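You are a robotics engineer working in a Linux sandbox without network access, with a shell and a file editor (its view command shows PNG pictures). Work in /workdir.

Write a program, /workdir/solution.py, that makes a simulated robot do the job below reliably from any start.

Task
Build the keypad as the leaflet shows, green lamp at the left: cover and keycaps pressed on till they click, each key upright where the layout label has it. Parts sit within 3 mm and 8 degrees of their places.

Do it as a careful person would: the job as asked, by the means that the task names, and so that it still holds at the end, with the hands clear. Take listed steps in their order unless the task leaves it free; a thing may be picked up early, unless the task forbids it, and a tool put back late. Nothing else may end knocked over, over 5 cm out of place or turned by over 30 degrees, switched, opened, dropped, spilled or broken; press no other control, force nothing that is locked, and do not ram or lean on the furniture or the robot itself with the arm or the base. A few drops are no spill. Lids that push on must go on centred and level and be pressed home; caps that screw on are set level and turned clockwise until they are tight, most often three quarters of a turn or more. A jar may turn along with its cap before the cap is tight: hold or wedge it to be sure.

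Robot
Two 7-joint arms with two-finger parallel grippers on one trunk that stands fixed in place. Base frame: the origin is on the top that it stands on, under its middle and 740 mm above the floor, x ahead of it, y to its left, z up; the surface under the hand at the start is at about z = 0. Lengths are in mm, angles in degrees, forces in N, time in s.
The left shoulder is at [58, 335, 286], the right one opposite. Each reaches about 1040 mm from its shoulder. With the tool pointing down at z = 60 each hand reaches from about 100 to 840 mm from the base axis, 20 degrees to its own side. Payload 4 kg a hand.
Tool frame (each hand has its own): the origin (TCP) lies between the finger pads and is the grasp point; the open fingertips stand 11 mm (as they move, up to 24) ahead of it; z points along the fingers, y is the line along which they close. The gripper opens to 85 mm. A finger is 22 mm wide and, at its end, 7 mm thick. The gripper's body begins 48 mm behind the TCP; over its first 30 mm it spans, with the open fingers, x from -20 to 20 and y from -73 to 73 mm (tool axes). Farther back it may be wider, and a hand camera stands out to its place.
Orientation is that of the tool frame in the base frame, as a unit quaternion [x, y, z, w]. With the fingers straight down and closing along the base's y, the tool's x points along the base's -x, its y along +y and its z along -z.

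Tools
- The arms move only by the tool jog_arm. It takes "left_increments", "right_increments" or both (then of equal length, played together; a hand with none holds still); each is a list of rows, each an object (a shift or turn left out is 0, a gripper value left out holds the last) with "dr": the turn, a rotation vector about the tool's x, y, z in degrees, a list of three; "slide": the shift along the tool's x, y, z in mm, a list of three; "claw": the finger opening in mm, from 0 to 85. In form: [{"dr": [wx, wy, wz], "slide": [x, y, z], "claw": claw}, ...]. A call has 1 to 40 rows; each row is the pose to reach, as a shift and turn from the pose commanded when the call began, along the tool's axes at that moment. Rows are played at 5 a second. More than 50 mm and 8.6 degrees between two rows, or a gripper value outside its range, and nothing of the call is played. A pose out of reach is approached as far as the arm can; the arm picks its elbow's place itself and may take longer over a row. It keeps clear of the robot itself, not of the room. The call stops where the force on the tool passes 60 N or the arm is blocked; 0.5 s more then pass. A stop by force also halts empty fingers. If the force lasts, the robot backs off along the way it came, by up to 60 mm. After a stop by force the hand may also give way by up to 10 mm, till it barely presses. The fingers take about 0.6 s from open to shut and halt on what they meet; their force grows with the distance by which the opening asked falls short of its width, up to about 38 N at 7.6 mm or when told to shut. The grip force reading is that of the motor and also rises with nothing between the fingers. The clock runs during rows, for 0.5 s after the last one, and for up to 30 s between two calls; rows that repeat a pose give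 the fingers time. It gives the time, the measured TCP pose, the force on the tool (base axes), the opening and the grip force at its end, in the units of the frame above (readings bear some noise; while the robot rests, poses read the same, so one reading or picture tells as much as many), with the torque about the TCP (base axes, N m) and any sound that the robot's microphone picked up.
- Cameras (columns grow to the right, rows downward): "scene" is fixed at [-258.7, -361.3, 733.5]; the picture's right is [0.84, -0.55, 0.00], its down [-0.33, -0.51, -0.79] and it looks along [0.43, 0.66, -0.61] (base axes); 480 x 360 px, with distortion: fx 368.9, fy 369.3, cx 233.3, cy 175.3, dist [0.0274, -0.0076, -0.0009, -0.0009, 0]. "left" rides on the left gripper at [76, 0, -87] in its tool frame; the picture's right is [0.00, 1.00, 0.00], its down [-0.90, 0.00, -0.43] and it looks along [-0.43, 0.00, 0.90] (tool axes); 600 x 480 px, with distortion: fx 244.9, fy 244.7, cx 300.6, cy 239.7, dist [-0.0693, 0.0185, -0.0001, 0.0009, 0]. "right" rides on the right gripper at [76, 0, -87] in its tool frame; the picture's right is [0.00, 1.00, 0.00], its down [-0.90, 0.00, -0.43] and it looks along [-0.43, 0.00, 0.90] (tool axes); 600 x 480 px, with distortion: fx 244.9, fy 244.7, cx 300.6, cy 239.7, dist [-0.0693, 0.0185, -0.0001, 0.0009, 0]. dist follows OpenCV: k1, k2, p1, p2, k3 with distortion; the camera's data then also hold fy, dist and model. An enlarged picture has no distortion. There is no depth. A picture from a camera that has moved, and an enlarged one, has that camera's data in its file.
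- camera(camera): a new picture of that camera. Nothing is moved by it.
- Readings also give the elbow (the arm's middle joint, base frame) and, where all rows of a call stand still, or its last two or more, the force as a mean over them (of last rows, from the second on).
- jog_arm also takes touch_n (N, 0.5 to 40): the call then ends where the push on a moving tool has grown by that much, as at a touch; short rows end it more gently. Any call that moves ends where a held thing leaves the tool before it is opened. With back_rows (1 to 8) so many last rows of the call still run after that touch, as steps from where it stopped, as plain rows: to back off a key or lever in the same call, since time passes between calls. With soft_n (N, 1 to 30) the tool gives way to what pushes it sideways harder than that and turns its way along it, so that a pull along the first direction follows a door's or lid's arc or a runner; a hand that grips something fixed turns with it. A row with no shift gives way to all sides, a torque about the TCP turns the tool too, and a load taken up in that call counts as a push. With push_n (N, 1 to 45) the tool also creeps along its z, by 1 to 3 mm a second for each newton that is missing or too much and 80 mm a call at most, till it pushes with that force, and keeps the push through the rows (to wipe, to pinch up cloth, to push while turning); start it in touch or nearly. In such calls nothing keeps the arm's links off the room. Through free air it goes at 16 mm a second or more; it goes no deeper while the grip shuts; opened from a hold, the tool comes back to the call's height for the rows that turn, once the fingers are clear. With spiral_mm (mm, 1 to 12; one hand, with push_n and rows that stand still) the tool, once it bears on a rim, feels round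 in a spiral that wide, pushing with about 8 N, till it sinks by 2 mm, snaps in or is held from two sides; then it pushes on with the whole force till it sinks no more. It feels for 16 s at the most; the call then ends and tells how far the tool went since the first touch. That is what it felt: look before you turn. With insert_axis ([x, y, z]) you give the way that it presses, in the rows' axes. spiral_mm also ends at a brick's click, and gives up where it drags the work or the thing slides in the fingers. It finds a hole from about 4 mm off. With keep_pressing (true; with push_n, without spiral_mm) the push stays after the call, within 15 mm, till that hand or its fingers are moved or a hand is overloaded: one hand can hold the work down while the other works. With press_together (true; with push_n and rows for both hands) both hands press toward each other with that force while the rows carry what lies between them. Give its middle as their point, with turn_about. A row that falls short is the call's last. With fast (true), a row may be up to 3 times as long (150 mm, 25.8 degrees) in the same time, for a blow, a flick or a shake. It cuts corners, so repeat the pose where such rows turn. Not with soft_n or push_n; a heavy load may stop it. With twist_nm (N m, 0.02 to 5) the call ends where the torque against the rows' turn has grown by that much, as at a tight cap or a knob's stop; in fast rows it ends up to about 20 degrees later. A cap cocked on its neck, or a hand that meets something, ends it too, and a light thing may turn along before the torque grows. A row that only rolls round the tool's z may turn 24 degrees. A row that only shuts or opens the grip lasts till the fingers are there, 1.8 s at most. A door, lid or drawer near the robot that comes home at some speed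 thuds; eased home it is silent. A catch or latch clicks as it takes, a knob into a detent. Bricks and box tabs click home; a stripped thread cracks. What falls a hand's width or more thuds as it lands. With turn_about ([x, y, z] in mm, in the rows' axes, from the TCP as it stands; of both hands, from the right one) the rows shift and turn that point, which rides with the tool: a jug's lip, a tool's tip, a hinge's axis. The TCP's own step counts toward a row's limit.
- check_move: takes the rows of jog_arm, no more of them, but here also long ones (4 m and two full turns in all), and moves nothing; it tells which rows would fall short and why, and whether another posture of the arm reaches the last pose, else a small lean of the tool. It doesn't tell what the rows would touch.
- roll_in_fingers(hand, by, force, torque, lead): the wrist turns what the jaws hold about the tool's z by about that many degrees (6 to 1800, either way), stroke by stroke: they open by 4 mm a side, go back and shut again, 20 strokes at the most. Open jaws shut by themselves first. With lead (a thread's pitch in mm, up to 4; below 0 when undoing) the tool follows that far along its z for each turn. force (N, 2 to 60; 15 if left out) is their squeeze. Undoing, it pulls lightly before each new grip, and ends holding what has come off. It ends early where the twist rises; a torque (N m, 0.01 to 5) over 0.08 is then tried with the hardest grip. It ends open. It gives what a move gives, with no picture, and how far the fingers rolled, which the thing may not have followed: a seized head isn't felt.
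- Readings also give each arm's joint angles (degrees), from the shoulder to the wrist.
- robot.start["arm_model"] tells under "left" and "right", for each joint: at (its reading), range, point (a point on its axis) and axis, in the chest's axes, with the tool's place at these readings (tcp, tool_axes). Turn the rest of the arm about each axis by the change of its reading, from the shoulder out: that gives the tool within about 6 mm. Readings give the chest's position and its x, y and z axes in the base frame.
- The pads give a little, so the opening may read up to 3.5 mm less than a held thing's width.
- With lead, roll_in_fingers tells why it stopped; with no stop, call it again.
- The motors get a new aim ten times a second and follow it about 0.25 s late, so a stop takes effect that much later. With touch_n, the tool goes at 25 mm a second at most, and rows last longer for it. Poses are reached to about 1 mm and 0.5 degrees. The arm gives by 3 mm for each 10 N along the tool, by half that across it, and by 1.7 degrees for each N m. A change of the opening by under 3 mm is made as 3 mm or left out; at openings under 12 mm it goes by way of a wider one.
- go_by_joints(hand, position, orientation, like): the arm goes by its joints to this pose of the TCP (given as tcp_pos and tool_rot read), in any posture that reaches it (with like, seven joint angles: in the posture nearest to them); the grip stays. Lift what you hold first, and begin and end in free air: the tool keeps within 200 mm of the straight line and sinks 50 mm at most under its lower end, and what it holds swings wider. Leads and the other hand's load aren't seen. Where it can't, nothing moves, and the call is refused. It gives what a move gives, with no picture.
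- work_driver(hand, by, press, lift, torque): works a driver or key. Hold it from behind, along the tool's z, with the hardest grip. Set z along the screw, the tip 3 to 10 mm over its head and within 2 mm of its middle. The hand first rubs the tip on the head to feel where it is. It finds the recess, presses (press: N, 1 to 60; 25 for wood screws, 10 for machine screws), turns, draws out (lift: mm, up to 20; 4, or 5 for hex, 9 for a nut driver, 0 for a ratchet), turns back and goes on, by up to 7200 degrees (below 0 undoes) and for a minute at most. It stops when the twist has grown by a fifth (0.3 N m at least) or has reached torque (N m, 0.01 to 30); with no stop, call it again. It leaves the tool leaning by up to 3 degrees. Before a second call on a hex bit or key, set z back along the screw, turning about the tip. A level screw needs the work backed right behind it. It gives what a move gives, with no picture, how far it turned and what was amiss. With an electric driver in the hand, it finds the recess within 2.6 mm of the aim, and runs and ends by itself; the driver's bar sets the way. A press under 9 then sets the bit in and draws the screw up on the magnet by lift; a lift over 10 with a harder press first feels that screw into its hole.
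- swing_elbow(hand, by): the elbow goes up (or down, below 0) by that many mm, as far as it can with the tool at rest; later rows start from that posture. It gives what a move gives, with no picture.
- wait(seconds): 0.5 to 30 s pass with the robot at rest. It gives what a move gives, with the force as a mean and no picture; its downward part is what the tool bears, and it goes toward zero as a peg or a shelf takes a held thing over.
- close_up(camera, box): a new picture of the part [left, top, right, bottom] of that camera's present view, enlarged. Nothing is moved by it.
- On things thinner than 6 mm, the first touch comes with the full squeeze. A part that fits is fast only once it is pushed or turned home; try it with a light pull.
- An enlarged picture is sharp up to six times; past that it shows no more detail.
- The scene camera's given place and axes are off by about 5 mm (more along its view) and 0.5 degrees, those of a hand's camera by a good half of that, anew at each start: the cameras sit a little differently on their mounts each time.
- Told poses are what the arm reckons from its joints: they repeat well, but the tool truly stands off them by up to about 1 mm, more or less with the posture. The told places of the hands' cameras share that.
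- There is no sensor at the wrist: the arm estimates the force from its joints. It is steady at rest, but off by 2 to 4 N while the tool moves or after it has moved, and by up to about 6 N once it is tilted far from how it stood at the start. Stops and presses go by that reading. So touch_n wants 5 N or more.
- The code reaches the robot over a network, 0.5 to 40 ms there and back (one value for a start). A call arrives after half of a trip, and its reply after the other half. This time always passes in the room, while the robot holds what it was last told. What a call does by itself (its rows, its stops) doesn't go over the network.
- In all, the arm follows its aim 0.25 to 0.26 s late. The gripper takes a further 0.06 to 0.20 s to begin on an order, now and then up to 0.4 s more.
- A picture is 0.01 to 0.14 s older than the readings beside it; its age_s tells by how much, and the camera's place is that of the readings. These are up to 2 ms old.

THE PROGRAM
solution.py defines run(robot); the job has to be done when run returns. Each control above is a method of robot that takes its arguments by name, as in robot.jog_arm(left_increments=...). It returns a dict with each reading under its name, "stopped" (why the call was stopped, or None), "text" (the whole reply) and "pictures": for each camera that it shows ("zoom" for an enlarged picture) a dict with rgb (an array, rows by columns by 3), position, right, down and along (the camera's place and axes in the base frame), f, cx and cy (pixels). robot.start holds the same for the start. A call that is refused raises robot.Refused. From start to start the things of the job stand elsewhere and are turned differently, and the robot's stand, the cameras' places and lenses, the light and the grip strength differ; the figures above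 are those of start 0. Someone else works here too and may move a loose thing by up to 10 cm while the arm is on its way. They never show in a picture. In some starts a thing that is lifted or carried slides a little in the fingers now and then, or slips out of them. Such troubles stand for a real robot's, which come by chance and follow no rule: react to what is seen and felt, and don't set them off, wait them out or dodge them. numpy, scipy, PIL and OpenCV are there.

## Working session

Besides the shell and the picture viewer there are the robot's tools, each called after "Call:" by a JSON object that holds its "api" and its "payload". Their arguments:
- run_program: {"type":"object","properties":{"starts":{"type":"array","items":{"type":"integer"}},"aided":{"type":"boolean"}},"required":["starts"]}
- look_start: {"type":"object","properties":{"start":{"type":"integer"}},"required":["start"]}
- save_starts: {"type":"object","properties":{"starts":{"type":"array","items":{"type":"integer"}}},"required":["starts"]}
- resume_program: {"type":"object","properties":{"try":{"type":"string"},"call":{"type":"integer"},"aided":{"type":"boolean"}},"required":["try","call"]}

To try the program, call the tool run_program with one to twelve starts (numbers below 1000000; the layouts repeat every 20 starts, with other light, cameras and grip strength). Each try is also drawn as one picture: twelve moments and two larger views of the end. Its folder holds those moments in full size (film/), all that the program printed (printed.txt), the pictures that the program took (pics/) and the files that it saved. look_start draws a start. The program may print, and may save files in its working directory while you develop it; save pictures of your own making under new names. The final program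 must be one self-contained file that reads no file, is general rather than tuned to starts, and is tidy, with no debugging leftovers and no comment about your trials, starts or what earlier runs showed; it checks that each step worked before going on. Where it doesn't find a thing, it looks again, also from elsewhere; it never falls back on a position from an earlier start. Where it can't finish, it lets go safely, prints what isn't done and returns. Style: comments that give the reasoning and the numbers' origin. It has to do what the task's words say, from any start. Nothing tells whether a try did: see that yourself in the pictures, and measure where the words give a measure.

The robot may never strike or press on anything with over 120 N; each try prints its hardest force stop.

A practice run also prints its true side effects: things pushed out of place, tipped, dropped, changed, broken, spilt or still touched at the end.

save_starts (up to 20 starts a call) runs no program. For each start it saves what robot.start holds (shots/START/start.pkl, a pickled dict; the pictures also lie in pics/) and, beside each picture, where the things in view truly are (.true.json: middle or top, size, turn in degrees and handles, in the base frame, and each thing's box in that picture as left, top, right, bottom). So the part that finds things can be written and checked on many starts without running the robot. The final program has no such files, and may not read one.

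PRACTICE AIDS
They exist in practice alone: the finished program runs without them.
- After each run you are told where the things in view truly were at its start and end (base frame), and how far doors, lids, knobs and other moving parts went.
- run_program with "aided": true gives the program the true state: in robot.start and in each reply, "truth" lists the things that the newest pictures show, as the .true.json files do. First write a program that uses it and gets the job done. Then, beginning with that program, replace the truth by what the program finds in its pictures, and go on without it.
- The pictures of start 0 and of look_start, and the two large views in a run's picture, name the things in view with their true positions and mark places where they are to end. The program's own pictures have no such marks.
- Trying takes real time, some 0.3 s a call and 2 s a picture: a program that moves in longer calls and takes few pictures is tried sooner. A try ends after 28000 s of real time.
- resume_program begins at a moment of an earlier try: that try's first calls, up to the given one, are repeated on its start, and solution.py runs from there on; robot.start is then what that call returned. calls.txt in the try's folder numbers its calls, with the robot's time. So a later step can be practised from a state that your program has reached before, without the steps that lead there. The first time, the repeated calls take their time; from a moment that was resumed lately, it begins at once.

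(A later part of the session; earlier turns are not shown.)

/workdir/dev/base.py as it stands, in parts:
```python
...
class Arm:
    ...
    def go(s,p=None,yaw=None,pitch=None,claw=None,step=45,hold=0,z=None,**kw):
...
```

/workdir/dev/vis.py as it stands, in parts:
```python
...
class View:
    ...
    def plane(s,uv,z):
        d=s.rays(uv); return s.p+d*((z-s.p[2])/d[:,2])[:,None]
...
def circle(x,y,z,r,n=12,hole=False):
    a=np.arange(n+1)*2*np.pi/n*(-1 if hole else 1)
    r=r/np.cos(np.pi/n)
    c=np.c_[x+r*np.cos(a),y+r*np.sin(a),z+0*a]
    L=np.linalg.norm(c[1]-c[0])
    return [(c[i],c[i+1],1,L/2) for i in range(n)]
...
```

View /workdir/tmp/v.png

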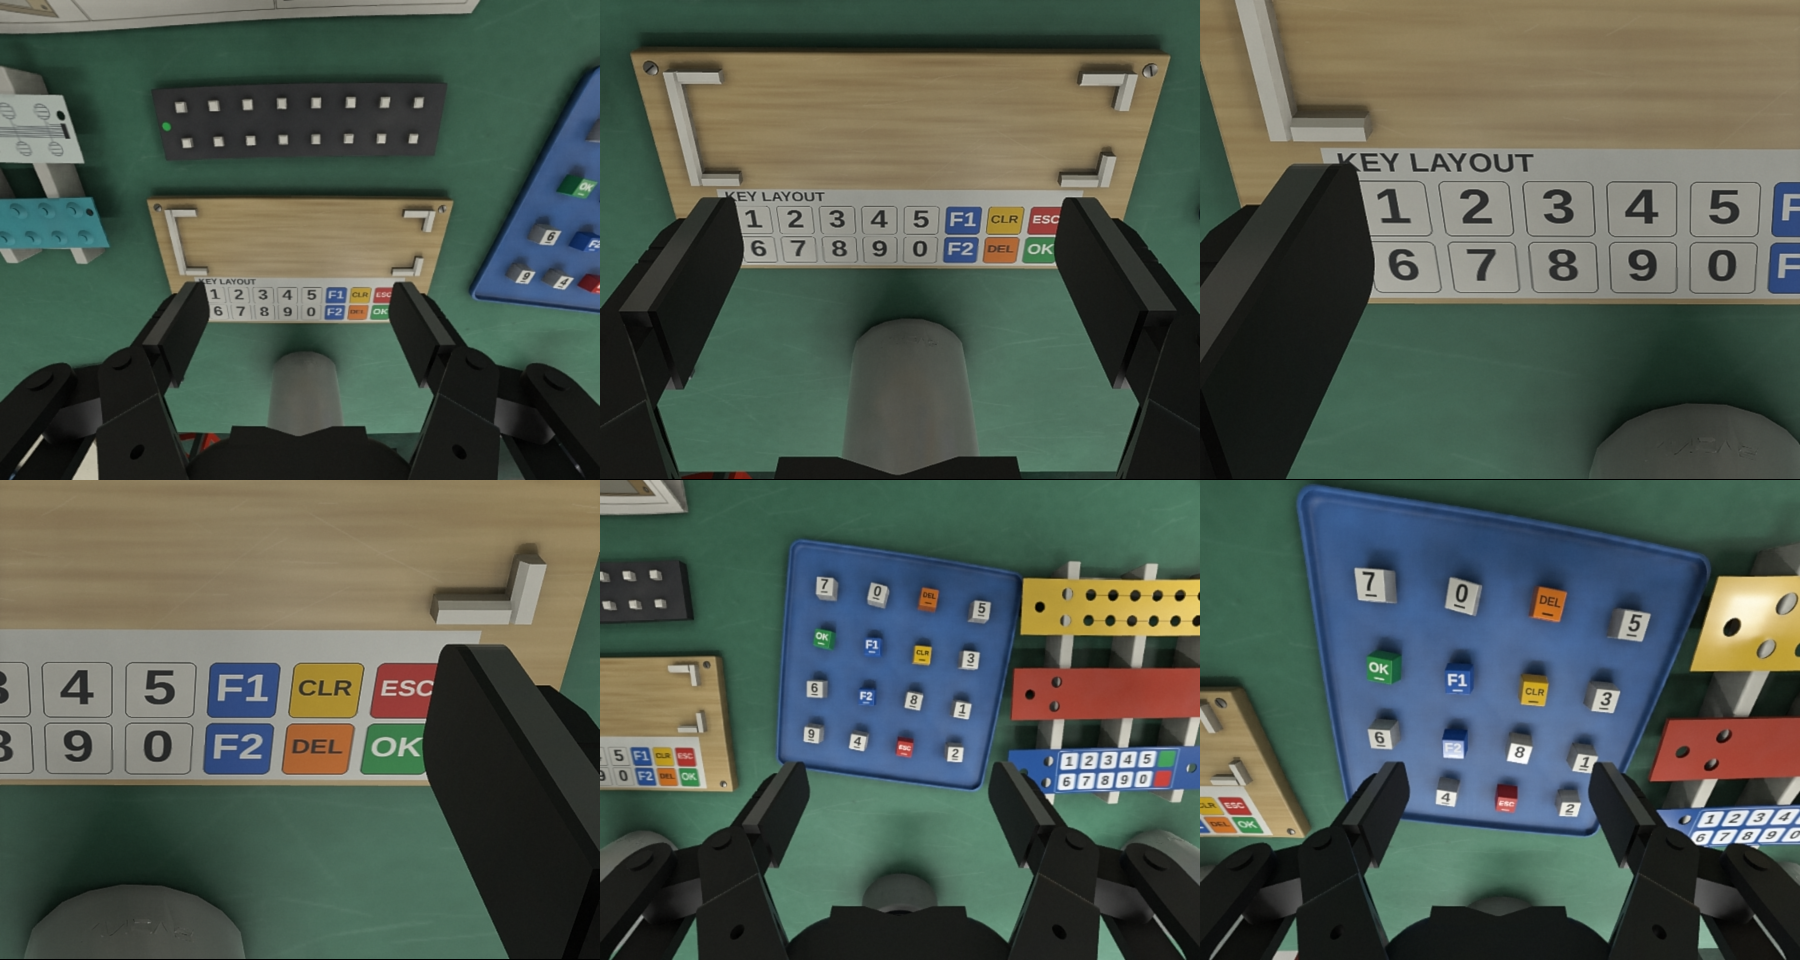

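```bash
mkdir -p /workdir/src && cd /workdir && cat > src/10_head.py <<'E'
"""Builds the keypad in its jig, in the leaflet's order.

Back plate into the nest, circuit sheet and dome sheet onto its pins, cover
pressed on with its lamp at the left, then the far and the near row of keycaps.

All places come from the hand cameras. A camera is first calibrated on the jig,
and which key goes where is read off the jig's layout label. Each part is
measured three times: before it is gripped (it may have been moved), in the
fingers just above its place (it may have slid), and after it has been let go.

Lengths are in mm, angles in degrees, forces in N. A thing's frame lies in the
middle of its underside, with x to the right and y away from the robot when it
is the right way round. Sizes and colours were measured in pictures of the kit.
"""
import itertools
from dataclasses import dataclass

import cv2
import numpy as np
from scipy.ndimage import gaussian_filter1d, maximum_filter
from scipy.optimize import linear_sum_assignment
from scipy.spatial.transform import Rotation


class Setback(Exception):
    """A step did not work out; it may be tried again after a new look."""


class Stuck(Exception):
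    """The job cannot go on."""


# ------------------------------------------------------------------ geometry

def frame(x=0.0, y=0.0, z=0.0, yaw=0.0, pitch=0.0, roll=0.0):
    """The 4 x 4 pose with this shift and these turns about z, y and x."""
    pose = np.eye(4)
    pose[:3, :3] = Rotation.from_euler("ZYX", [yaw, pitch, roll], degrees=True).as_matrix()
    pose[:3, 3] = x, y, z
    return pose


def numbers(pose):
    """The six arguments of frame() that give this pose."""
    return np.r_[pose[:3, 3], Rotation.from_matrix(pose[:3, :3]).as_euler("ZYX", degrees=True)]


def between(first, second):
    """The second pose as seen from the first."""
    return np.linalg.solve(first, second)


def moved(pose, points):
    return np.asarray(points, float) @ pose[:3, :3].T + pose[:3, 3]


def wrap(angle):
    return (angle + 180.0) % 360.0 - 180.0


def unit(vectors):
    return vectors / (np.linalg.norm(vectors, axis=-1, keepdims=True) + 1e-9)


def grid(xs, ys, z=0.0):
    """Points with a row for each y and a column for each x."""
    x, y = np.meshgrid(xs, ys)
    return np.stack([x, y, np.full(x.shape, z)], axis=-1)


def rectangle(left, right, near, far, z, along=40, across=14):
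    """An outline: a row for each point, with its place and the outline's direction.

    It runs anticlockwise, so the face that it bounds lies to its left. The
    corners are left out, as they are rounded.
    """
    corners = np.array([[left, near, z], [right, near, z], [right, far, z], [left, far, z]], float)
    sides = []
    for start, end, count in zip(corners, np.roll(corners, -1, 0), (along, across) * 2):
        way = unit(end - start)
        sides.append(np.c_[np.linspace(start + 2 * way, end - 2 * way, count),
                           np.tile(way, (count, 1))])
    return np.vstack(sides)


def hole(x, y, z, radius):
    """The outline of a hole: clockwise, as the face lies outside it."""
    turn = np.linspace(0, 2 * np.pi, 12, endpoint=False)
    cos, sin = np.cos(turn), np.sin(turn)
    return np.c_[x + radius * cos, y + radius * sin, z + 0 * turn, sin, -cos, 0 * turn]


# ------------------------------------------------------------------- the kit

@dataclass(frozen=True, eq=False)
class Part:
    name: str
    half: tuple        # half the length and the width of its top face
    top: float         # height of that face over its underside
    colour: tuple      # of that face, where the label's paper shows as PAPER
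    marks: tuple = ()  # points (x, y) by which its direction is told ...
    solid: bool = False  # ... which have its own colour (a tab), or not (holes, lamp)
    store: float = 0.0   # height of its underside where it is laid out
    seat: float = 0.0    # the same in the keypad

    @property
    def outline(self):
        x, y = self.half
        return rectangle(-x, x, -y, y, self.top)

    def box(self, margin=0.0):
        x, y = np.add(self.half, margin)
        return np.array(list(itertools.product((-x, x), (-y, y), (0.0, self.top))))


PAPER = (178, 178, 172)
HOLES = ((-107.7, 11.0), (107.7, 11.0))     # in both sheets, over the plate's pins
HOLE_RADIUS = 3.35

# The jig's marks lie on the blank head of its label, which is on the near side.
JIG = Part("jig", (144.0, 75.85), 12.0, (173, 152, 110), ((20, -16), (55, -16), (90, -16)))
PLATE = Part("back plate", (117.5, 27.8), 8.0, (118, 122, 126), ((124, -3), (124, 3)),
             solid=True, seat=12.0)
CIRCUIT = Part("circuit sheet", (114.3, 24.6), 0.8, (172, 181, 173), HOLES, store=28.0, seat=20.0)
DOMES = Part("dome sheet", (114.3, 24.6), 1.5, (69, 139, 144), HOLES, store=28.0, seat=20.8)
COVER = Part("cover", (117.7, 27.8), 10.0, (54, 55, 55), ((-111, 0),), seat=20.0)
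KEY = Part("keycap", (7.93, 7.93), 15.0, PAPER, store=4.0, seat=30.0)

NEST = frame(y=31.45)                       # the nest's middle on the jig's board
LABEL = rectangle(-114.0, 114.0, -72.55, -10.55, JIG.top)
PIN_TOP = 27.0
STEM_TOP = 36.0

# The keys' places in the leaflet's order: (row, column), the far row first.
SLOTS = list(itertools.product(range(2), range(8)))
KEY_PITCH = 27.0
CELL_ROWS = (-34.2, -58.9)                  # y of the label's two rows on the jig


def stem_of(slot):
    """Where a key belongs, seen from the keypad's middle at table height."""
    row, column = slot
    return frame((column - 3.5) * KEY_PITCH, (0.5 - row) * KEY_PITCH, KEY.seat)


def tip_ahead(opening):
    """How far the fingertips stand ahead of the TCP: they swing forward as they close."""
    return float(np.interp(opening, [0, 18, 30, 49, 56, 70, 85],
                           [24.2, 24.3, 23.5, 21.3, 19.8, 16.3, 10.8]))


E
cat > src/20_vision.py <<'E'
# -------------------------------------------------------------------- seeing

def camera_pose(picture):
    """The camera's pose as the robot tells it (x right, y down, z along the view)."""
    pose = np.eye(4)
    axes = np.c_[picture["right"], picture["down"], picture["along"]]
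    pose[:3, :3] = Rotation.from_matrix(axes).as_matrix()
    pose[:3, 3] = picture["position"]
    return pose


class Lens:
    """Maps points in a camera's frame to pixels."""

    def __init__(self, picture):
        self.focal = np.array([picture["f"], picture.get("fy", picture["f"])])
        # The given centre counts from the picture's corner, OpenCV from its first pixel.
        self.centre = np.array([picture["cx"], picture["cy"]]) - 0.5
        self.dist = picture.get("dist", np.zeros(5))
        self.size = np.array(picture["rgb"].shape[1::-1])

    def pixels(self, points):
        depth = np.maximum(points[..., 2], 1.0)
        x, y = points[..., 0] / depth, points[..., 1] / depth
        k1, k2, p1, p2, k3 = self.dist
        r2 = np.minimum(x * x + y * y, 4.0)     # far outside the picture the series fails
        gain = 1 + r2 * (k1 + r2 * (k2 + r2 * k3))
        return self.centre + self.focal * np.stack(
            [x * gain + 2 * p1 * x * y + p2 * (r2 + 2 * x * x),
             y * gain + 2 * p2 * x * y + p1 * (r2 + 2 * y * y)], axis=-1)


class View:
    """A hand camera's picture, with its pose and what blocks its sight."""

    def __init__(self, picture, mount_error, gain, tool, opening):
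        self.rgb = picture["rgb"].astype(np.float32) * np.float32(gain)
        self.lens = Lens(picture)
        self.told = camera_pose(picture)
        self.pose = self.told @ mount_error
        self.tool = tool
        # Boxes round the palm and, on each side, the finger and its linkage.
        inner, tip = opening / 2, tip_ahead(opening)
        self.blinds = [(tool, (-24, -50, -100), (24, 50, -44))]
        for side in (1, -1):
            self.blinds += [
                (tool, (-12, side * (inner - 0.5), tip - 42), (12, side * (inner + 13), tip + 1)),
                (tool, (-21, side * (inner + 1), -100), (21, side * 80, tip - 36))]

    def pixels(self, points):
        return self.lens.pixels(moved(np.linalg.inv(self.pose), points))

    def shows(self, points, border=1.0):
        uv = self.pixels(points)
        shown = ((uv >= border) & (uv <= self.lens.size - 1 - border)).all(axis=-1)
        for pose, corner, opposite in self.blinds:
            inverse = np.linalg.inv(pose)
            eye = moved(inverse, self.pose[:3, 3])
            ray = moved(inverse, points) - eye + 1e-9
            first, second = (corner - eye) / ray, (opposite - eye) / ray
            enters = np.minimum(first, second).max(axis=-1)
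            leaves = np.maximum(first, second).min(axis=-1)
            shown &= (enters > np.minimum(leaves, 1.0)) | (leaves < 0)
        return shown

    def sample(self, uv):
        uv = np.atleast_2d(uv).astype(np.float32)
        table = uv.reshape(len(uv), -1, 2)
        colours = cv2.remap(self.rgb, table, None, cv2.INTER_LINEAR, borderMode=cv2.BORDER_REPLICATE)
        return colours.reshape(uv.shape[:-1] + (3,))

    def colours(self, points):
        return self.sample(self.pixels(points))


def likeness(rgb, colour):
    """1 for this colour, falling to 0 for others.

    Shadows and gloss change the brightness by a third or so but hardly the
    ratios between the channels, so these count three times as much.
    """
    ratio = np.log((rgb + 4.0) / (np.asarray(colour) + 4.0))
    red, blue = ratio[..., 0] - ratio[..., 1], ratio[..., 2] - ratio[..., 1]
    return np.exp(-0.5 * ((red ** 2 + blue ** 2) / 0.13 ** 2 + (ratio.mean(axis=-1) / 0.4) ** 2))


def find_edges(view, pose, outline, reach):
    """Looks for the real edge up to `reach` mm to either side of each point of an outline.

    Gives the points that are in sight, and for each the edge's pixel, the
    outward direction there, the pixels per mm, and whether there is an edge.
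    """
    outline = outline[view.shows(moved(pose, outline[:, :3]), border=5)]
    if len(outline) < 8:
        return outline[:0], np.zeros((0, 2)), np.zeros((0, 2)), np.zeros(0), np.zeros(0, bool)
    points = moved(pose, outline[:, :3])
    uv = view.pixels(points)
    along = unit(view.pixels(moved(pose, outline[:, :3] + outline[:, 3:])) - uv)
    out = np.c_[-along[:, 1], along[:, 0]]
    scale = view.lens.focal[0] / ((points - view.pose[:3, 3]) @ view.pose[:3, 2])
    span = np.clip(reach * scale, 1.5, 40.0)[:, None]

    # Colours across the outline in steps of half a pixel, averaged a little along it.
    steps = np.arange(-2 * np.ceil(span.max()) - 8, 2 * np.ceil(span.max()) + 9) / 2
    line = uv[:, None] + steps[:, None] * out[:, None]
    profile = np.mean([view.sample(line + k * along[:, None]) for k in (-1.5, 0, 1.5)], axis=0)
    slope = np.linalg.norm(gaussian_filter1d(profile, 1.5, axis=1, order=1), axis=2)

    # An edge counts if it has the face's colour 2.5 px inside and another one outside.
    face = np.median(view.sample(uv - (span + 3) * out), axis=0)
    size = np.linalg.norm(face) + 30
    inside, outside = np.roll(profile, 5, axis=1), np.roll(profile, -5, axis=1)
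    like_face = np.exp(-(np.linalg.norm(inside - face, axis=2) / (0.27 * size)) ** 2)
    usable = ((slope >= np.roll(slope, 1, axis=1)) & (slope > np.roll(slope, -1, axis=1))
              & (np.abs(steps) <= span) & (like_face > 0.2)
              & (np.linalg.norm(inside - outside, axis=2) > 0.07 * size))
    merit = usable * np.sqrt(slope) * like_face * np.exp(-0.5 * (steps / span) ** 2)
    rows, best = np.arange(len(uv)), np.clip(merit.argmax(axis=1), 1, len(steps) - 2)
    before, peak, after = (slope[rows, best + k] for k in (-1, 0, 1))
    vertex = np.clip(0.5 * (before - after) / np.minimum(before - 2 * peak + after, -1e-6), -1, 1)
    edges = uv + (steps[best] + vertex / 2)[:, None] * out
    return outline, edges, out, scale, usable[rows, best]


def fit(views, outlines, placing, spread, reach):
    """Finds the numbers x for which placing(x, view) lays the outlines on the pictures' edges.

    `spread` tells how far from 0 each number is expected, `reach` how far off
    the edges may be at first. The reach shrinks from round to round, and points
    that miss by much count less and less. Gives x, the points in sight, and
    which of them lie on an edge in the end.
    """
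    spread = np.asarray(spread, float)
    x = np.zeros(len(spread))
    reaches = [r for r in reach * 0.6 ** np.arange(8) if r > 1.0] + [0.9, 0.7]
    for reach in reaches:
        found = [(view, *find_edges(view, placing(x, view), outline, reach))
                 for view in views for outline in outlines]

        def misses(x):
            return np.concatenate([
                ((view.pixels(moved(placing(x, view), points[:, :3])) - edges) * out).sum(axis=1)
                / scale for view, points, edges, out, scale, _ in found])

        is_edge = np.concatenate([entry[-1] for entry in found])
        miss = misses(x)
        slopes = np.stack([(misses(x + 1e-3 * step) - miss) / 1e-3
                           for step in np.diag(spread)], axis=1)
        for softness in (reach / 2, reach / 3, reach / 4):
            # Neighbouring points err alike, so each is trusted to 1 mm only, not to 0.1.
            weight = is_edge / (1 + (miss / softness) ** 2)
            step = np.linalg.solve(slopes.T * weight @ slopes + np.eye(len(x)),
                                   -(slopes.T * weight) @ miss - x / np.maximum(spread, 1e-9))
            x, miss = x + step * spread, miss + slopes @ step
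    scales = np.concatenate([entry[4] for entry in found])
    on_edge = is_edge & (np.abs(miss) < np.maximum(0.5, 0.8 / scales))
    return x, np.vstack([entry[1] for entry in found]), on_edge


def measure(view, part, guess, spread, reach, width=1.0):
    """A part's pose near a guess, or None if the picture does not bear it out.

    `spread` is the guess's error in frame()'s six numbers. A `width` under 1
    is for a sheet that is squeezed to about that share of its width.
    """
    def placing(x, _):
        return guess @ frame(*x[:6]) @ np.diag([1, width + x[6], 1, 1])

    outline = part.outline
    if part.marks is HOLES:
        outline = np.vstack([outline] + [hole(x, y, part.top, HOLE_RADIUS) for x, y in HOLES])
    x, points, on_edge = fit([view], [outline], placing, [*spread, 0.1 * (width < 1)], reach)
    # Without both sides and an end, it may be something else or lie elsewhere.
    sides = [on_edge[points[:, 3 + axis] * sign > 0.99].sum()
             for axis in (0, 1) for sign in (1, -1)]
    if min(sides[:2]) < 7 or max(sides[2:]) < 6 or on_edge.mean() < 0.5:
        return None
    face = moved(placing(x, view), points[on_edge, :3] * (0.95, 0.85, 1))
    if likeness(np.median(view.colours(face), axis=0), part.colour) < 0.15:
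        return None
    return guess @ frame(*x[:6])


def mark_contrast(view, part, pose):
    """Above 0 if the part's marks are where this pose has them, below 0 if at the other end."""
    marks = np.array([grid(x + np.linspace(-1.5, 1.5, 3), y + np.linspace(-1.5, 1.5, 3), part.top)
                      for x, y in part.marks]).reshape(-1, 3)
    face = grid(np.linspace(-0.9, 0.9, 19) * part.half[0], np.array([-0.8, 0.8]) * part.half[1],
                part.top)
    face = moved(pose, face.reshape(-1, 3))
    colour = np.median(view.colours(face[view.shows(face)]), axis=0)
    like = []
    for turned in (pose, pose @ frame(yaw=180)):
        points = moved(turned, marks)
        points = points[view.shows(points)]
        like.append(likeness(view.colours(points), colour).mean() if len(points) else np.nan)
    return np.nan_to_num(like[0] - like[1]) * (1 if part.solid else -1)


def search(view, part, level, middle, radius):
    """Poses in which the picture shows a part lying at about this height, the likeliest first.

    The picture is redrawn as seen from above, and a box of the part's size is
    slid and turned over it: it has to be full of the part's colour, with little
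    of that colour round it.
    """
    step = 3.0
    ticks = np.arange(-radius - 150, radius + 151, step)
    points = grid(middle[0] + ticks, middle[1] + ticks, level + part.top)
    like = (likeness(view.colours(points), part.colour) * view.shows(points)).astype(np.float32)
    inner = 2 * np.round(np.divide(part.half, step) - 0.5).astype(int) + 1
    outer = inner + 8
    best, best_yaw = np.zeros_like(like), np.zeros_like(like)
    for yaw in range(0, 180, 3):
        turn = cv2.getRotationMatrix2D(((len(ticks) - 1) / 2,) * 2, yaw, 1.0)
        upright = cv2.warpAffine(like, turn, like.shape)
        within, around = (cv2.boxFilter(upright, -1, tuple(size), normalize=False)
                          for size in (inner, outer))
        score = within / inner.prod() - (around - within) / (outer.prod() - inner.prod())
        score = cv2.warpAffine(score, turn, like.shape, flags=cv2.WARP_INVERSE_MAP + cv2.INTER_LINEAR)
        best_yaw[score > best] = yaw
        best = np.maximum(best, score)
    peaks = ((best == maximum_filter(best, 15)) & (best > 0.15)
             & (np.hypot(*np.meshgrid(ticks, ticks)) <= radius))
    for index in sorted(zip(*np.nonzero(peaks)), key=lambda index: -best[index])[:4]:
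        guess = frame(*points[index][:2], level, best_yaw[index])
        # The other way round, the holes are missing from the outline; that does no harm.
        pose = measure(view, part, guess, (10, 10, 6, 5, 2, 2), 8)
        if pose is not None:
            contrast = mark_contrast(view, part, pose)
            if abs(contrast) > 0.12:
                yield pose if contrast > 0 else pose @ frame(yaw=180)


def calibrate(views, jig):
    """The error of a camera's told mount and the jig's pose, from views of it from several sides.

    The mount error turns with the hand while the jig stays, which tells the two
    apart. The spreads are those that the robot's description gives.
    """
    def placing(x, view):
        return view.pose @ between(view.told @ frame(*x[:6]), jig @ frame(*x[6:]))

    spread = (4, 4, 8, 0.5, 0.5, 0.5, 10, 10, 0.7, 3)
    x, _, on_edge = fit(views, [JIG.outline, LABEL], placing, spread, 12)
    if len(on_edge) < 100 * len(views) or on_edge.mean() < 0.6:
        raise Setback("the pictures of the jig do not agree")
    return frame(*x[:6]), jig @ frame(*x[6:])


class Legends:
    """The keys' legends as the label shows them, to find and tell the keys by.

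    A key bears its cell's glyph at 0.68 of the size, 0.9 mm above its middle,
    with a bar under it. The bar tells 6 from 9, and a key from other print.
    """
    STEP = 0.4
    TICKS = np.arange(-18, 19) * STEP
    TURNS = np.arange(0, 360, 6)

    def __init__(self, view, jig):
        spots = grid(self.TICKS, self.TICKS)
        self.disc = np.linalg.norm(spots, axis=-1) <= 7.25   # on the top at any turn
        self.colours, self.patterns, self.bars = [], [], []
        turned = np.array([moved(frame(yaw=-turn), spots[self.disc]) for turn in self.TURNS])
        x, y = turned[..., 0], turned[..., 1]
        bar = np.clip((3.15 - abs(x)) / 0.6 + 0.5, 0, 1) * np.clip((0.45 - abs(y + 5.23)) / 0.6 + 0.5, 0, 1)
        for row, column in SLOTS:
            cell = jig @ frame((column - 3.5) * KEY_PITCH, CELL_ROWS[row], JIG.top)
            on_label = np.clip((turned - (-0.1, 0.9, 0)) / 0.68, -9.5, 9.5)
            if not view.shows(moved(cell, on_label[0])).all():
                raise Setback("the label is partly hidden")
            rgb = view.colours(moved(cell, on_label))
            self.colours.append(np.median(rgb[0], axis=0))
            grey = rgb.mean(axis=-1) - self.colours[-1].mean()
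            ink = max(np.percentile(grey, [2, 98]), key=abs)
            self.patterns.append(grey + ink * bar)
        self.patterns = self.normal(np.array(self.patterns)).astype(np.float32)
        self.bar = bar

    @staticmethod
    def normal(samples):
        return unit(samples - samples.mean(axis=-1, keepdims=True))

    def match(self, view, plane, radius):
        """The key whose top lies within `radius` of this pose, in its plane.

        Gives how well it agrees with each slot's legend (up to 1), and its pose if it is that key.
        """
        count = int(radius / self.STEP)
        ticks = np.arange(-count - 18, count + 19) * self.STEP
        points = moved(plane, grid(ticks, ticks, KEY.top))
        rgb = view.colours(points)
        windows = np.lib.stride_tricks.sliding_window_view(rgb.mean(axis=-1), self.disc.shape)
        windows = self.normal(windows[..., self.disc])
        agreement = np.tensordot(self.patterns, windows, axes=(2, 2))
        scores, poses = [], []
        for slot, table in enumerate(agreement):
            turn, v, u = index = np.unravel_index(table.argmax(), table.shape)
            fine = np.array(index, float)
            for axis in range(3):       # the top of a parabola through the neighbours
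                line = table[index[:axis] + (slice(None),) + index[axis + 1:]]
                before, peak, after = line.take(index[axis] + np.arange(-1, 2), mode="wrap")
                fine[axis] += 0.5 * (before - after) / min(before - 2 * peak + after, -1e-6)
            colour = np.median(rgb[v:v + 37, u:u + 37][self.disc], axis=0)
            tint = np.linalg.norm(unit(colour) - unit(self.colours[slot]))
            window = windows[v, u] * np.sign(self.patterns[slot, turn] @ self.bar[turn])
            underlined = window @ self.bar[turn] > 0.25 * abs(self.patterns[slot, turn] @ self.bar[turn])
            scores.append(table[index] - 0.6 * tint - 0.3 * (not underlined))
            poses.append(plane @ frame((fine[2] - count) * self.STEP, (fine[1] - count) * self.STEP,
                                       0, fine[0] * self.TURNS[1]))
        return np.array(scores), poses

    def scan(self, view, level, middle, radius):
        """match() for every spot of fine print that is round about at a key top's height."""
        ticks = np.arange(-radius, radius, 0.7)
        points = grid(middle[0] + ticks, middle[1] + ticks, level + KEY.top)
        grey = np.log(view.colours(points).mean(axis=-1) + 20)
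        strokes = np.abs(cv2.GaussianBlur(grey, (0, 0), 0.7) - cv2.GaussianBlur(grey, (0, 0), 2.0))
        busy = cv2.GaussianBlur(strokes, (0, 0), 6.0)
        spots = (busy == maximum_filter(busy, 17)) & (busy > 0.012)
        spots, busy = points[spots], busy[spots]
        shown = view.shows(spots, border=10)
        return [self.match(view, frame(x, y, level), 6.0)
                for x, y, _ in spots[shown][np.argsort(-busy[shown])[:70]]]


E
cat > dev/off.py <<'E'
"""offline helpers"""
import sys,pickle,time,numpy as np,cv2,glob,types
np.set_printoptions(suppress=True,precision=2,linewidth=220)
S=types.ModuleType('S'); sys.modules['S']=S
exec(compile(''.join(open(f).read() for f in sorted(glob.glob('/workdir/src/*.py'))),'/workdir/tmp/all.py','exec'),S.__dict__)
open('/workdir/tmp/all.py','w').write(''.join(open(f).read() for f in sorted(glob.glob('/workdir/src/*.py'))))
from S import *
def tool_of(r,h):
    T=np.eye(4); T[:3,:3]=Rotation.from_quat(r[h+'_tool_rot']).as_matrix(); T[:3,3]=r[h+'_tcp_pos']; return T
MOUNT=np.eye(4); MOUNT[:3,:3]=np.c_[[0,1.,0],[-.9026,0,-.4305],[-.4305,0,.9026]]; MOUNT[:3,3]=[76,0,-87]
def load(f,err=np.eye(4),h='left'):
    d=pickle.load(open('/workdir/runs/'+f+'.pkl','rb')); pic=d[0]
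    w=d[2][h+'_width'] if len(d)>2 and isinstance(d[2],dict) else 85
    v=View(pic,err,np.ones(3),camera_pose(pic)@np.linalg.inv(MOUNT),w); v.truth=d[1]; v.w=w
    return v
def draw(v,items,k=1):
    im=cv2.resize(np.clip(v.rgb,0,255).astype(np.uint8),None,fx=k,fy=k,interpolation=cv2.INTER_CUBIC)
    for pose,pts in items:
        if pose is None: continue
        P=moved(pose,pts[:,:3]); sh=v.shows(P)
        for p,s in zip(v.pixels(P),sh):
            if np.abs(p).max()<5000: cv2.circle(im,(int((p[0]+.5)*k),int((p[1]+.5)*k)),1,(255,0,255) if s else (255,255,0),-1)
    return im
def sheet(ims,cols,out='/workdir/tmp/v.png'):
    h=max(i.shape[0] for i in ims); w=max(i.shape[1] for i in ims)
    W=np.zeros((h*((len(ims)+cols-1)//cols),w*cols,3),np.uint8)
    for n,i in enumerate(ims): W[n//cols*h:n//cols*h+i.shape[0],n%cols*w:n%cols*w+i.shape[1]]=i
    cv2.imwrite(out,W[:,:,::-1])
E
cat > tmp/a1.py <<'E'
import sys; sys.path.insert(0,'dev')
from off import *
ims=[]
for i in range(8):
    v=load('005_start0/g%d'%i); t=time.time()
    j=next(search(v,JIG,0,(300,300),450),None); print(i,None if j is None else numbers(j@NEST),round(time.time()-t,2))
for sel in ([0,2,4],[1,3,5],[4,6,2],[2,6],[0,4],range(8)):
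    V=[load('005_start0/g%d'%i) for i in sel]; t=time.time()
    err,jig=calibrate(V,j); print(sel,numbers(err),numbers(jig@NEST),round(time.time()-t,2))
pickle.dump((err,jig),open('tmp/cal.pkl','wb'))
for n in ['005_start0/g%d'%i for i in range(8)]+['005_start0/r0','005_start0/r1','005_start0/p0','005_start0/p1','003_start0/a3','003_start0/a4']:
    v=load(n,err); items=[]
    for part in (PLATE,CIRCUIT,DOMES,COVER):
        for p in search(v,part,part.store,(275,338),480):
            print(n,part.name,numbers(p),round(mark_contrast(v,part,p),2)); items.append((p,part.outline))
    ims.append(draw(v,items))
sheet(ims[:3]+ims[8:11],3)
E
python3 tmp/a1.py
```

```text
0 None 0.33
1 [268.52 338.86   6.24 -90.26  -0.05  -0.05] 0.26
2 [273.64 340.27   8.64 -90.19   0.3    0.08] 0.26
3 [273.38 343.56   6.46 -90.3    0.13  -0.11] 0.25
4 [279.26 338.72   7.27 -90.25   0.22   0.38] 0.25
5 None 0.28
6 None 0.26
7 [278.58 331.67   5.98 -90.3    0.09   0.39] 0.22
[0, 2, 4] [ 0.5   1.7   3.46 -0.    0.24 -0.18] [275.47 337.06   5.73 -90.15   0.09   0.39] 0.09
[1, 3, 5] [ 0.09  1.81  3.78  0.3   0.02 -0.28] [273.8  338.17   5.55 -90.52   0.09   0.39] 0.09
[4, 6, 2] [ 1.41  1.85  3.5  -0.04  0.18 -0.04] [276.03 337.48   5.82 -90.15   0.09   0.39] 0.09
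[2, 6] [ 1.22  0.53  3.06 -0.01  0.22 -0.25] [276.02 337.58   5.99 -90.15   0.09   0.39] 0.06
[0, 4] [ 0.56  1.22  3.16 -0.01  0.18 -0.31] [275.53 337.31   5.98 -90.18   0.09   0.39] 0.06
range(0, 8) [ 0.61  0.6   7.84 -0.06  0.21 -0.08] [275.17 337.57   1.43 -90.12   0.09   0.39] 0.23
005_start0/g0 circuit sheet [381.99 628.79  30.05 -91.19  -0.22   0.13] 0.99
005_start0/g0 dome sheet [300.54 633.92  28.96 -89.12  -0.1   -0.07] 0.99
005_start0/g0 cover [381.97 337.96   2.05 -88.48   1.51   1.73] 0.97
005_start0/g1 back plate [474.46 465.61   0.    91.49   0.8    0.27] 0.89
005_start0/g1 dome sheet [300.36 633.32  29.36 -89.54  -0.39   0.29] 0.97
005_start0/g1 cover [383.44 339.19   0.97 -88.62   0.27   0.72] 0.98
005_start0/g2 cover [382.56 338.06   2.03 -88.65   0.84   2.12] 0.94
005_start0/g3 cover [381.52 338.33   3.66 -88.52   1.9    1.02] 0.9
005_start0/g4 circuit sheet [381.85 629.05  28.88 -91.02  -0.09   0.03] 0.99
005_start0/g4 dome sheet [300.23 633.44  28.74 -89.18   0.01  -0.49] 0.99
005_start0/g4 cover [383.3  338.01   0.92 -88.67   0.58   0.02] 0.91
005_start0/g5 circuit sheet [381.35 628.76  29.48 -91.06  -0.15   0.13] 0.99
005_start0/g5 dome sheet [299.77 633.19  29.03 -89.11  -0.16  -0.21] 0.99
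005_start0/g5 cover [382.12 338.28   2.03 -88.69   0.34   2.59] 0.9
005_start0/g6 dome sheet [301.23 634.04  28.67 -89.61  -0.14  -0.25] 0.98
005_start0/g6 cover [383.69 339.     1.36 -88.79   0.16  -0.24] 0.95
005_start0/g7 back plate [192.21 340.74  -0.59 -89.33  -1.06  -1.06] 0.43
005_start0/g7 circuit sheet [382.17 627.29  31.01 -91.06   0.17  -0.16] 0.84
005_start0/g7 dome sheet [300.47 633.76  28.83 -89.2    0.17  -0.4 ] 0.64
005_start0/g7 cover [383.9  338.39   0.08 -88.77   0.62  -0.11] 0.95
005_start0/r0 back plate [ 39.98 629.88   0.19 104.61   0.05   0.  ] 0.87
005_start0/r0 back plate [377.67 640.72  -4.28 -91.05  -0.     0.72] 0.88
005_start0/r0 circuit sheet [382.07 629.97  29.12 -91.05   0.04  -0.1 ] 0.99
005_start0/r0 dome sheet [300.4  633.96  29.04 -89.06   0.12  -0.07] 0.86
005_start0/r1 back plate [ 40.64 630.14   0.44 104.83   0.17  -0.06] 0.92
005_start0/r1 back plate [377.85 634.61  -6.94 -91.06  -0.14   0.71] 0.82
005_start0/r1 circuit sheet [382.69 630.33  29.32 -91.08   0.14  -0.13] 0.98
005_start0/r1 circuit sheet [ 54.75 633.12  17.25 107.05   1.68   3.26] 0.45
005_start0/r1 dome sheet [301.07 634.42  29.25 -89.07   0.08  -0.14] 0.86
005_start0/p0 back plate [ 39.91 630.23   0.62 104.48  -0.05  -0.34] 1.0
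005_start0/p0 dome sheet [299.43 635.45  29.37 -89.54  -0.41   1.65] 0.87
005_start0/p1 back plate [ 40.54 630.04  -0.14 104.49   0.15  -0.44] 0.99
005_start0/p1 circuit sheet [ 45.16 642.22  34.24 103.45  -2.34   1.88] 0.15
005_start0/p1 dome sheet [299.67 634.77  30.09 -88.84   0.35   0.87] 0.54
003_start0/a3 back plate [393.37 621.55   1.11  88.97   0.     1.54] 0.99
003_start0/a3 circuit sheet [381.52 630.1   29.32 -90.88   0.26   0.34] 0.99
003_start0/a3 dome sheet [300.08 634.35  29.22 -89.04   0.07  -0.24] 0.92
003_start0/a4 back plate [ 39.92 629.82   0.68 104.47  -0.1   -0.19] 1.0
```

```bash
cd /workdir && python3 - <<'E'
import re
s=open('src/20_vision.py').read()
old=s[s.index("    # Without both sides and an end"):s.index("    face = moved(placing(x, view), points[on_edge")]
new='''    # Both sides and an end have to be in sight, and every side in sight has to be there.
    sides = [on_edge[points[:, 3 + axis] * sign > 0.99] for axis in (0, 1) for sign in (1, -1)]
    counts = [len(side) for side in sides]
    if (min(counts[:2]) < 10 or max(counts[2:]) < 8
            or any(len(side) >= 8 and side.mean() < 0.35 for side in sides)):
        return None
'''
s=s.replace(old,new)
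s=s.replace('''    def placing(x, view):
        return view.pose @ between(view.told @ frame(*x[:6]), jig @ frame(*x[6:]))
''','''    def placing(x, view):
        return view.pose @ between(view.told @ frame(*x[:6]), jig @ frame(*x[6:]))
''')
open('src/20_vision.py','w').write(s)
E
cat > tmp/a2.py <<'E'
import sys; sys.path.insert(0,'dev')
from off import *
ims=[]
ofit=S.fit
for i in (0,5,6):
    v=load('005_start0/g%d'%i); items=[]
    def f(views,outl,placing,spread,reach):
        x,p,on=ofit(views,outl,placing,spread,reach); print(i,numbers(placing(0*x,v)),x,len(p),on.mean(),[on[p[:,3+a]*s>.99].mean().round(2) for a in (0,1) for s in (1,-1)],mark_contrast(v,JIG,placing(x,v))); items.append((placing(x,v),p[on])); return x,p,on
    S.fit=f
    list(search(v,JIG,0,(300,300),450)); ims.append(draw(v,items))
sheet(ims,3)
E
python3 tmp/a2.py
```

```text
0 [240. 333.   0.  90.   0.   0.] [ 4.48 -0.37  8.61 -0.18  0.08  0.1   0.  ] 96 1.0 [np.float64(1.0), np.float64(1.0), np.float64(1.0), np.float64(1.0)] -0.07829657
0 [273. 306.   0.  72.   0.   0.] [-2.4   2.29  1.63 -2.42  0.66 -0.29  0.  ] 108 0.1111111111111111 [np.float64(0.12), np.float64(0.12), np.float64(0.07), np.float64(0.07)] -0.22822523
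0 [252. 378.   0.  90.   0.   0.] [-2.09  3.03  1.6   0.29  0.33  0.2   0.  ] 95 0.2631578947368421 [np.float64(0.45), np.float64(0.13), np.float64(0.18), np.float64(0.07)] 0.297939
0 [174. 264.   0.   0.   0.   0.] [-1.19  0.11  0.21 -0.21  0.18 -0.    0.  ] 71 0.49295774647887325 [np.float64(0.66), np.float64(0.0), np.float64(1.0), np.float64(nan)] -0.4899776
5 [261. 336.   0.  90.   0.   0.] [10.88  2.19  2.56 -0.37 -0.38  0.05  0.  ] 93 0.07526881720430108 [np.float64(0.05), np.float64(0.07), np.float64(0.23), np.float64(0.0)] 0.016587436
5 [267. 369.   0.  87.   0.   0.] [ 5.65 -2.07  1.44 -4.16 -0.4  -0.05  0.  ] 105 0.0761904761904762 [np.float64(0.15), np.float64(0.0), np.float64(0.14), np.float64(0.0)] 0.15441519
5 [201. 267.   0.   0.   0.   0.] [-0.   -2.82 -3.02 -0.19 -0.08  0.52  0.  ] 74 0.33783783783783783 [np.float64(0.88), np.float64(0.11), np.float64(0.0), np.float64(nan)] -0.56933564
5 [180. 411.   0.   0.   0.   0.] [-1.44  2.51 -2.33 -0.14  0.03 -0.33  0.  ] 66 0.5757575757575758 [np.float64(0.15), np.float64(1.0), np.float64(1.0), np.float64(nan)] -0.5423648
6 [243. 333.   0.  90.   0.   0.] [ 1.93 -4.58  7.39 -0.17  0.13 -0.53  0.  ] 108 0.9351851851851852 [np.float64(1.0), np.float64(0.82), np.float64(1.0), np.float64(1.0)] 0.007985204
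6 [276. 303.   0.  72.   0.   0.] [ 1.93  4.05 -1.53 -0.38  0.   -0.4   0.  ] 99 0.12121212121212122 [np.float64(0.08), np.float64(0.15), np.float64(0.21), np.float64(0.0)] -0.2574505
6 [276. 366.   0. 108.   0.   0.] [-1.6  -0.48  2.39  0.37  0.29  0.27  0.  ] 108 0.06481481481481481 [np.float64(0.05), np.float64(0.08), np.float64(0.07), np.float64(0.07)] 0.052815914
6 [246. 375.   0.  90.   0.   0.] [-3.34 -0.08  3.74 -0.19  0.02  0.86  0.  ] 105 0.5904761904761905 [np.float64(0.88), np.float64(0.62), np.float64(0.0), np.float64(0.29)] -0.6291449/workdir/tmp/a2.py:8: RuntimeWarning: Mean of empty slice.
  x,p,on=ofit(views,outl,placing,spread,reach); print(i,numbers(placing(0*x,v)),x,len(p),on.mean(),[on[p[:,3+a]*s>.99].mean().round(2) for a in (0,1) for s in (1,-1)],mark_contrast(v,JIG,placing(x,v))); items.append((placing(x,v),p[on])); return x,p,on
numpy/_core/_methods.py:144: RuntimeWarning: invalid value encountered in scalar divide
  ret = ret.dtype.type(ret / rcount)
```

View /workdir/tmp/v.png

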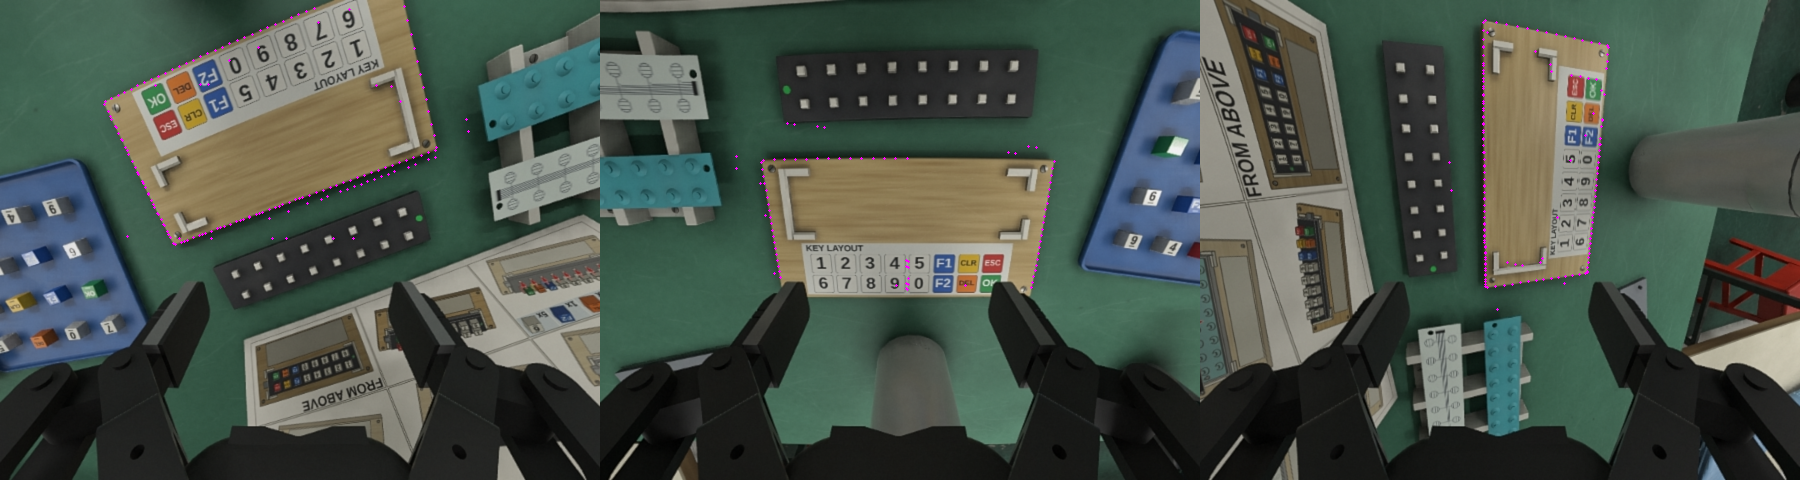

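```bash
cd /workdir && python3 - <<'E'
s=open('src/20_vision.py').read()
s=s.replace('''    face = moved(placing(x, view), points[on_edge, :3] * (0.95, 0.85, 1))
    if likeness(np.median(view.colours(face), axis=0), part.colour) < 0.15:
        return None
''','''    if likeness(face_colour(view, part, placing(x, view)), part.colour) < 0.15:
        return None
''')
s=s.replace('''def measure(view''','''def face_colour(view, part, pose):
    """The colour that a part shows just inside its outline."""
    points = moved(pose, part.outline[:, :3] * (0.96, 0.88, 1))
    return np.median(view.colours(points[view.shows(points)]), axis=0)


def measure(view''')
old=s[s.index("    face = grid(np.linspace(-0.9"):s.index("    like = []\n")]
s=s.replace(old,"    colour = face_colour(view, part, pose)\n")
s=s.replace('''    like = (likeness(view.colours(points), part.colour) * view.shows(points)).astype(np.float32)
''','''    rgb = view.colours(points)
    like = likeness(rgb, part.colour) + (likeness(rgb, PAPER) if part is JIG else 0)
    like = (like * view.shows(points)).astype(np.float32)
''')
open('src/20_vision.py','w').write(s)
s=open('tmp/a1.py').read()
s=s.replace("err,jig=calibrate(V,j)","err,jig=calibrate(V,frame(*numbers(j)[:2],0,numbers(j)[3]))")
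open('tmp/a1.py','w').write(s)
E
python3 tmp/a1.py
```

```text
0 [271.82 337.38   8.56 -90.18  -0.08  -0.1 ] 0.29
1 [268.52 338.86   6.24 -90.26  -0.05  -0.05] 0.24
2 [273.63 340.27   8.64 -90.19   0.3    0.08] 0.24
3 [273.38 343.56   6.46 -90.3    0.13  -0.11] 0.24
4 [279.26 338.72   7.27 -90.25   0.22   0.38] 0.24
5 [277.83 338.81   8.07 -90.18   0.23   0.23] 0.24
6 [279.03 334.84   7.68 -90.17  -0.13   0.53] 0.23
7 [278.58 331.67   5.98 -90.3    0.09   0.39] 0.23
[0, 2, 4] [ 0.52 -0.43  8.49  0.09  0.14 -0.23] [274.94 337.52  -0.   -90.26   0.     0.  ] 0.09
[1, 3, 5] [ 0.48 -0.23  8.13  0.02  0.15 -0.19] [274.73 337.79   0.15 -90.21   0.     0.  ] 0.09
[4, 6, 2] [ 0.18 -0.11  8.55  0.02  0.23 -0.12] [275.05 337.58  -0.08 -90.18   0.     0.  ] 0.09
[2, 6] [ 0.2  -0.65  8.43  0.01  0.23 -0.2 ] [275.06 337.66   0.07 -90.16   0.     0.  ] 0.06
[0, 4] [ 0.89 -0.77  8.3  -0.01  0.1  -0.31] [274.98 337.53   0.07 -90.19   0.     0.  ] 0.06
range(0, 8) [ 0.44 -0.17  8.93 -0.09  0.21 -0.12] [274.93 337.64  -0.37 -90.08   0.     0.  ] 0.24
005_start0/g0 circuit sheet [381.39 628.58  29.17 -91.11  -0.1    0.03] 0.99
005_start0/g0 dome sheet [300.09 633.68  27.89 -89.1   -0.04  -0.08] 0.99
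005_start0/g0 cover [381.66 337.85   0.89 -88.45   1.49   1.77] 0.98
005_start0/g1 dome sheet [300.04 632.66  28.71 -89.43  -0.31   0.1 ] 0.98
005_start0/g1 cover [383.62 338.87  -0.18 -88.57   0.27   0.74] 0.94
005_start0/g2 cover [382.31 338.27   0.81 -88.61   0.86   2.12] 0.96
005_start0/g3 cover [381.24 338.14   2.52 -88.49   1.92   0.94] 0.93
005_start0/g4 circuit sheet [381.81 629.23  27.94 -91.02   0.04  -0.01] 0.99
005_start0/g4 dome sheet [300.23 633.57  27.8  -89.18   0.1   -0.45] 0.99
005_start0/g4 cover [383.32 338.26  -0.42 -88.65   0.6   -0.01] 0.94
005_start0/g5 circuit sheet [381.4  628.96  28.52 -91.02  -0.03   0.04] 0.99
005_start0/g5 dome sheet [299.9  633.39  27.99 -89.11  -0.08  -0.21] 0.99
005_start0/g5 cover [382.32 338.54   0.74 -88.67   0.36   2.58] 0.94
005_start0/g6 dome sheet [301.04 633.73  27.91 -89.57  -0.02  -0.18] 0.99
005_start0/g6 cover [383.55 338.81   0.12 -88.78   0.19  -0.24] 0.97
005_start0/g7 back plate [197.5  340.16  -2.31 -86.51  -0.09  -0.68] 0.35
005_start0/g7 circuit sheet [382.01 627.06  30.1  -91.07   0.08  -0.11] 0.86
005_start0/g7 dome sheet [300.46 633.67  28.34 -89.22   0.37  -0.02] 0.53
005_start0/g7 cover [383.75 338.63  -1.12 -88.77   0.64  -0.11] 0.97
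005_start0/r0 back plate [ 40.26 630.17  -0.57 104.65   0.04   0.01] 0.88
005_start0/r0 circuit sheet [381.95 630.21  27.82 -91.04   0.06  -0.13] 0.99
005_start0/r0 circuit sheet [ 68.11 636.1   24.63 105.34   0.51   1.48] 0.22
005_start0/r0 dome sheet [300.29 634.17  27.8  -89.04   0.14  -0.11] 0.85
005_start0/r1 back plate [ 40.07 629.99  -0.59 104.88   0.21  -0.03] 0.93
005_start0/r1 circuit sheet [382.09 630.35  28.2  -91.05   0.14  -0.12] 0.98
005_start0/r1 dome sheet [300.49 634.39  28.15 -89.06   0.09  -0.15] 0.85
005_start0/p0 back plate [ 39.92 630.05  -0.66 104.5   -0.03  -0.34] 1.0
005_start0/p0 dome sheet [298.02 634.62  29.72 -89.44  -0.34   1.38] 0.83
005_start0/p1 back plate [ 39.99 629.73  -1.2  104.5    0.14  -0.46] 0.99
005_start0/p1 dome sheet [298.93 634.62  29.16 -88.73   0.44   0.79] 0.56
003_start0/a3 circuit sheet [381.45 629.89  28.1  -90.85   0.26   0.38] 0.99
003_start0/a3 dome sheet [300.01 634.13  27.93 -89.02   0.05  -0.21] 0.93
003_start0/a4 back plate [ 39.88 629.61  -0.61 104.49  -0.07  -0.21] 1.0
```

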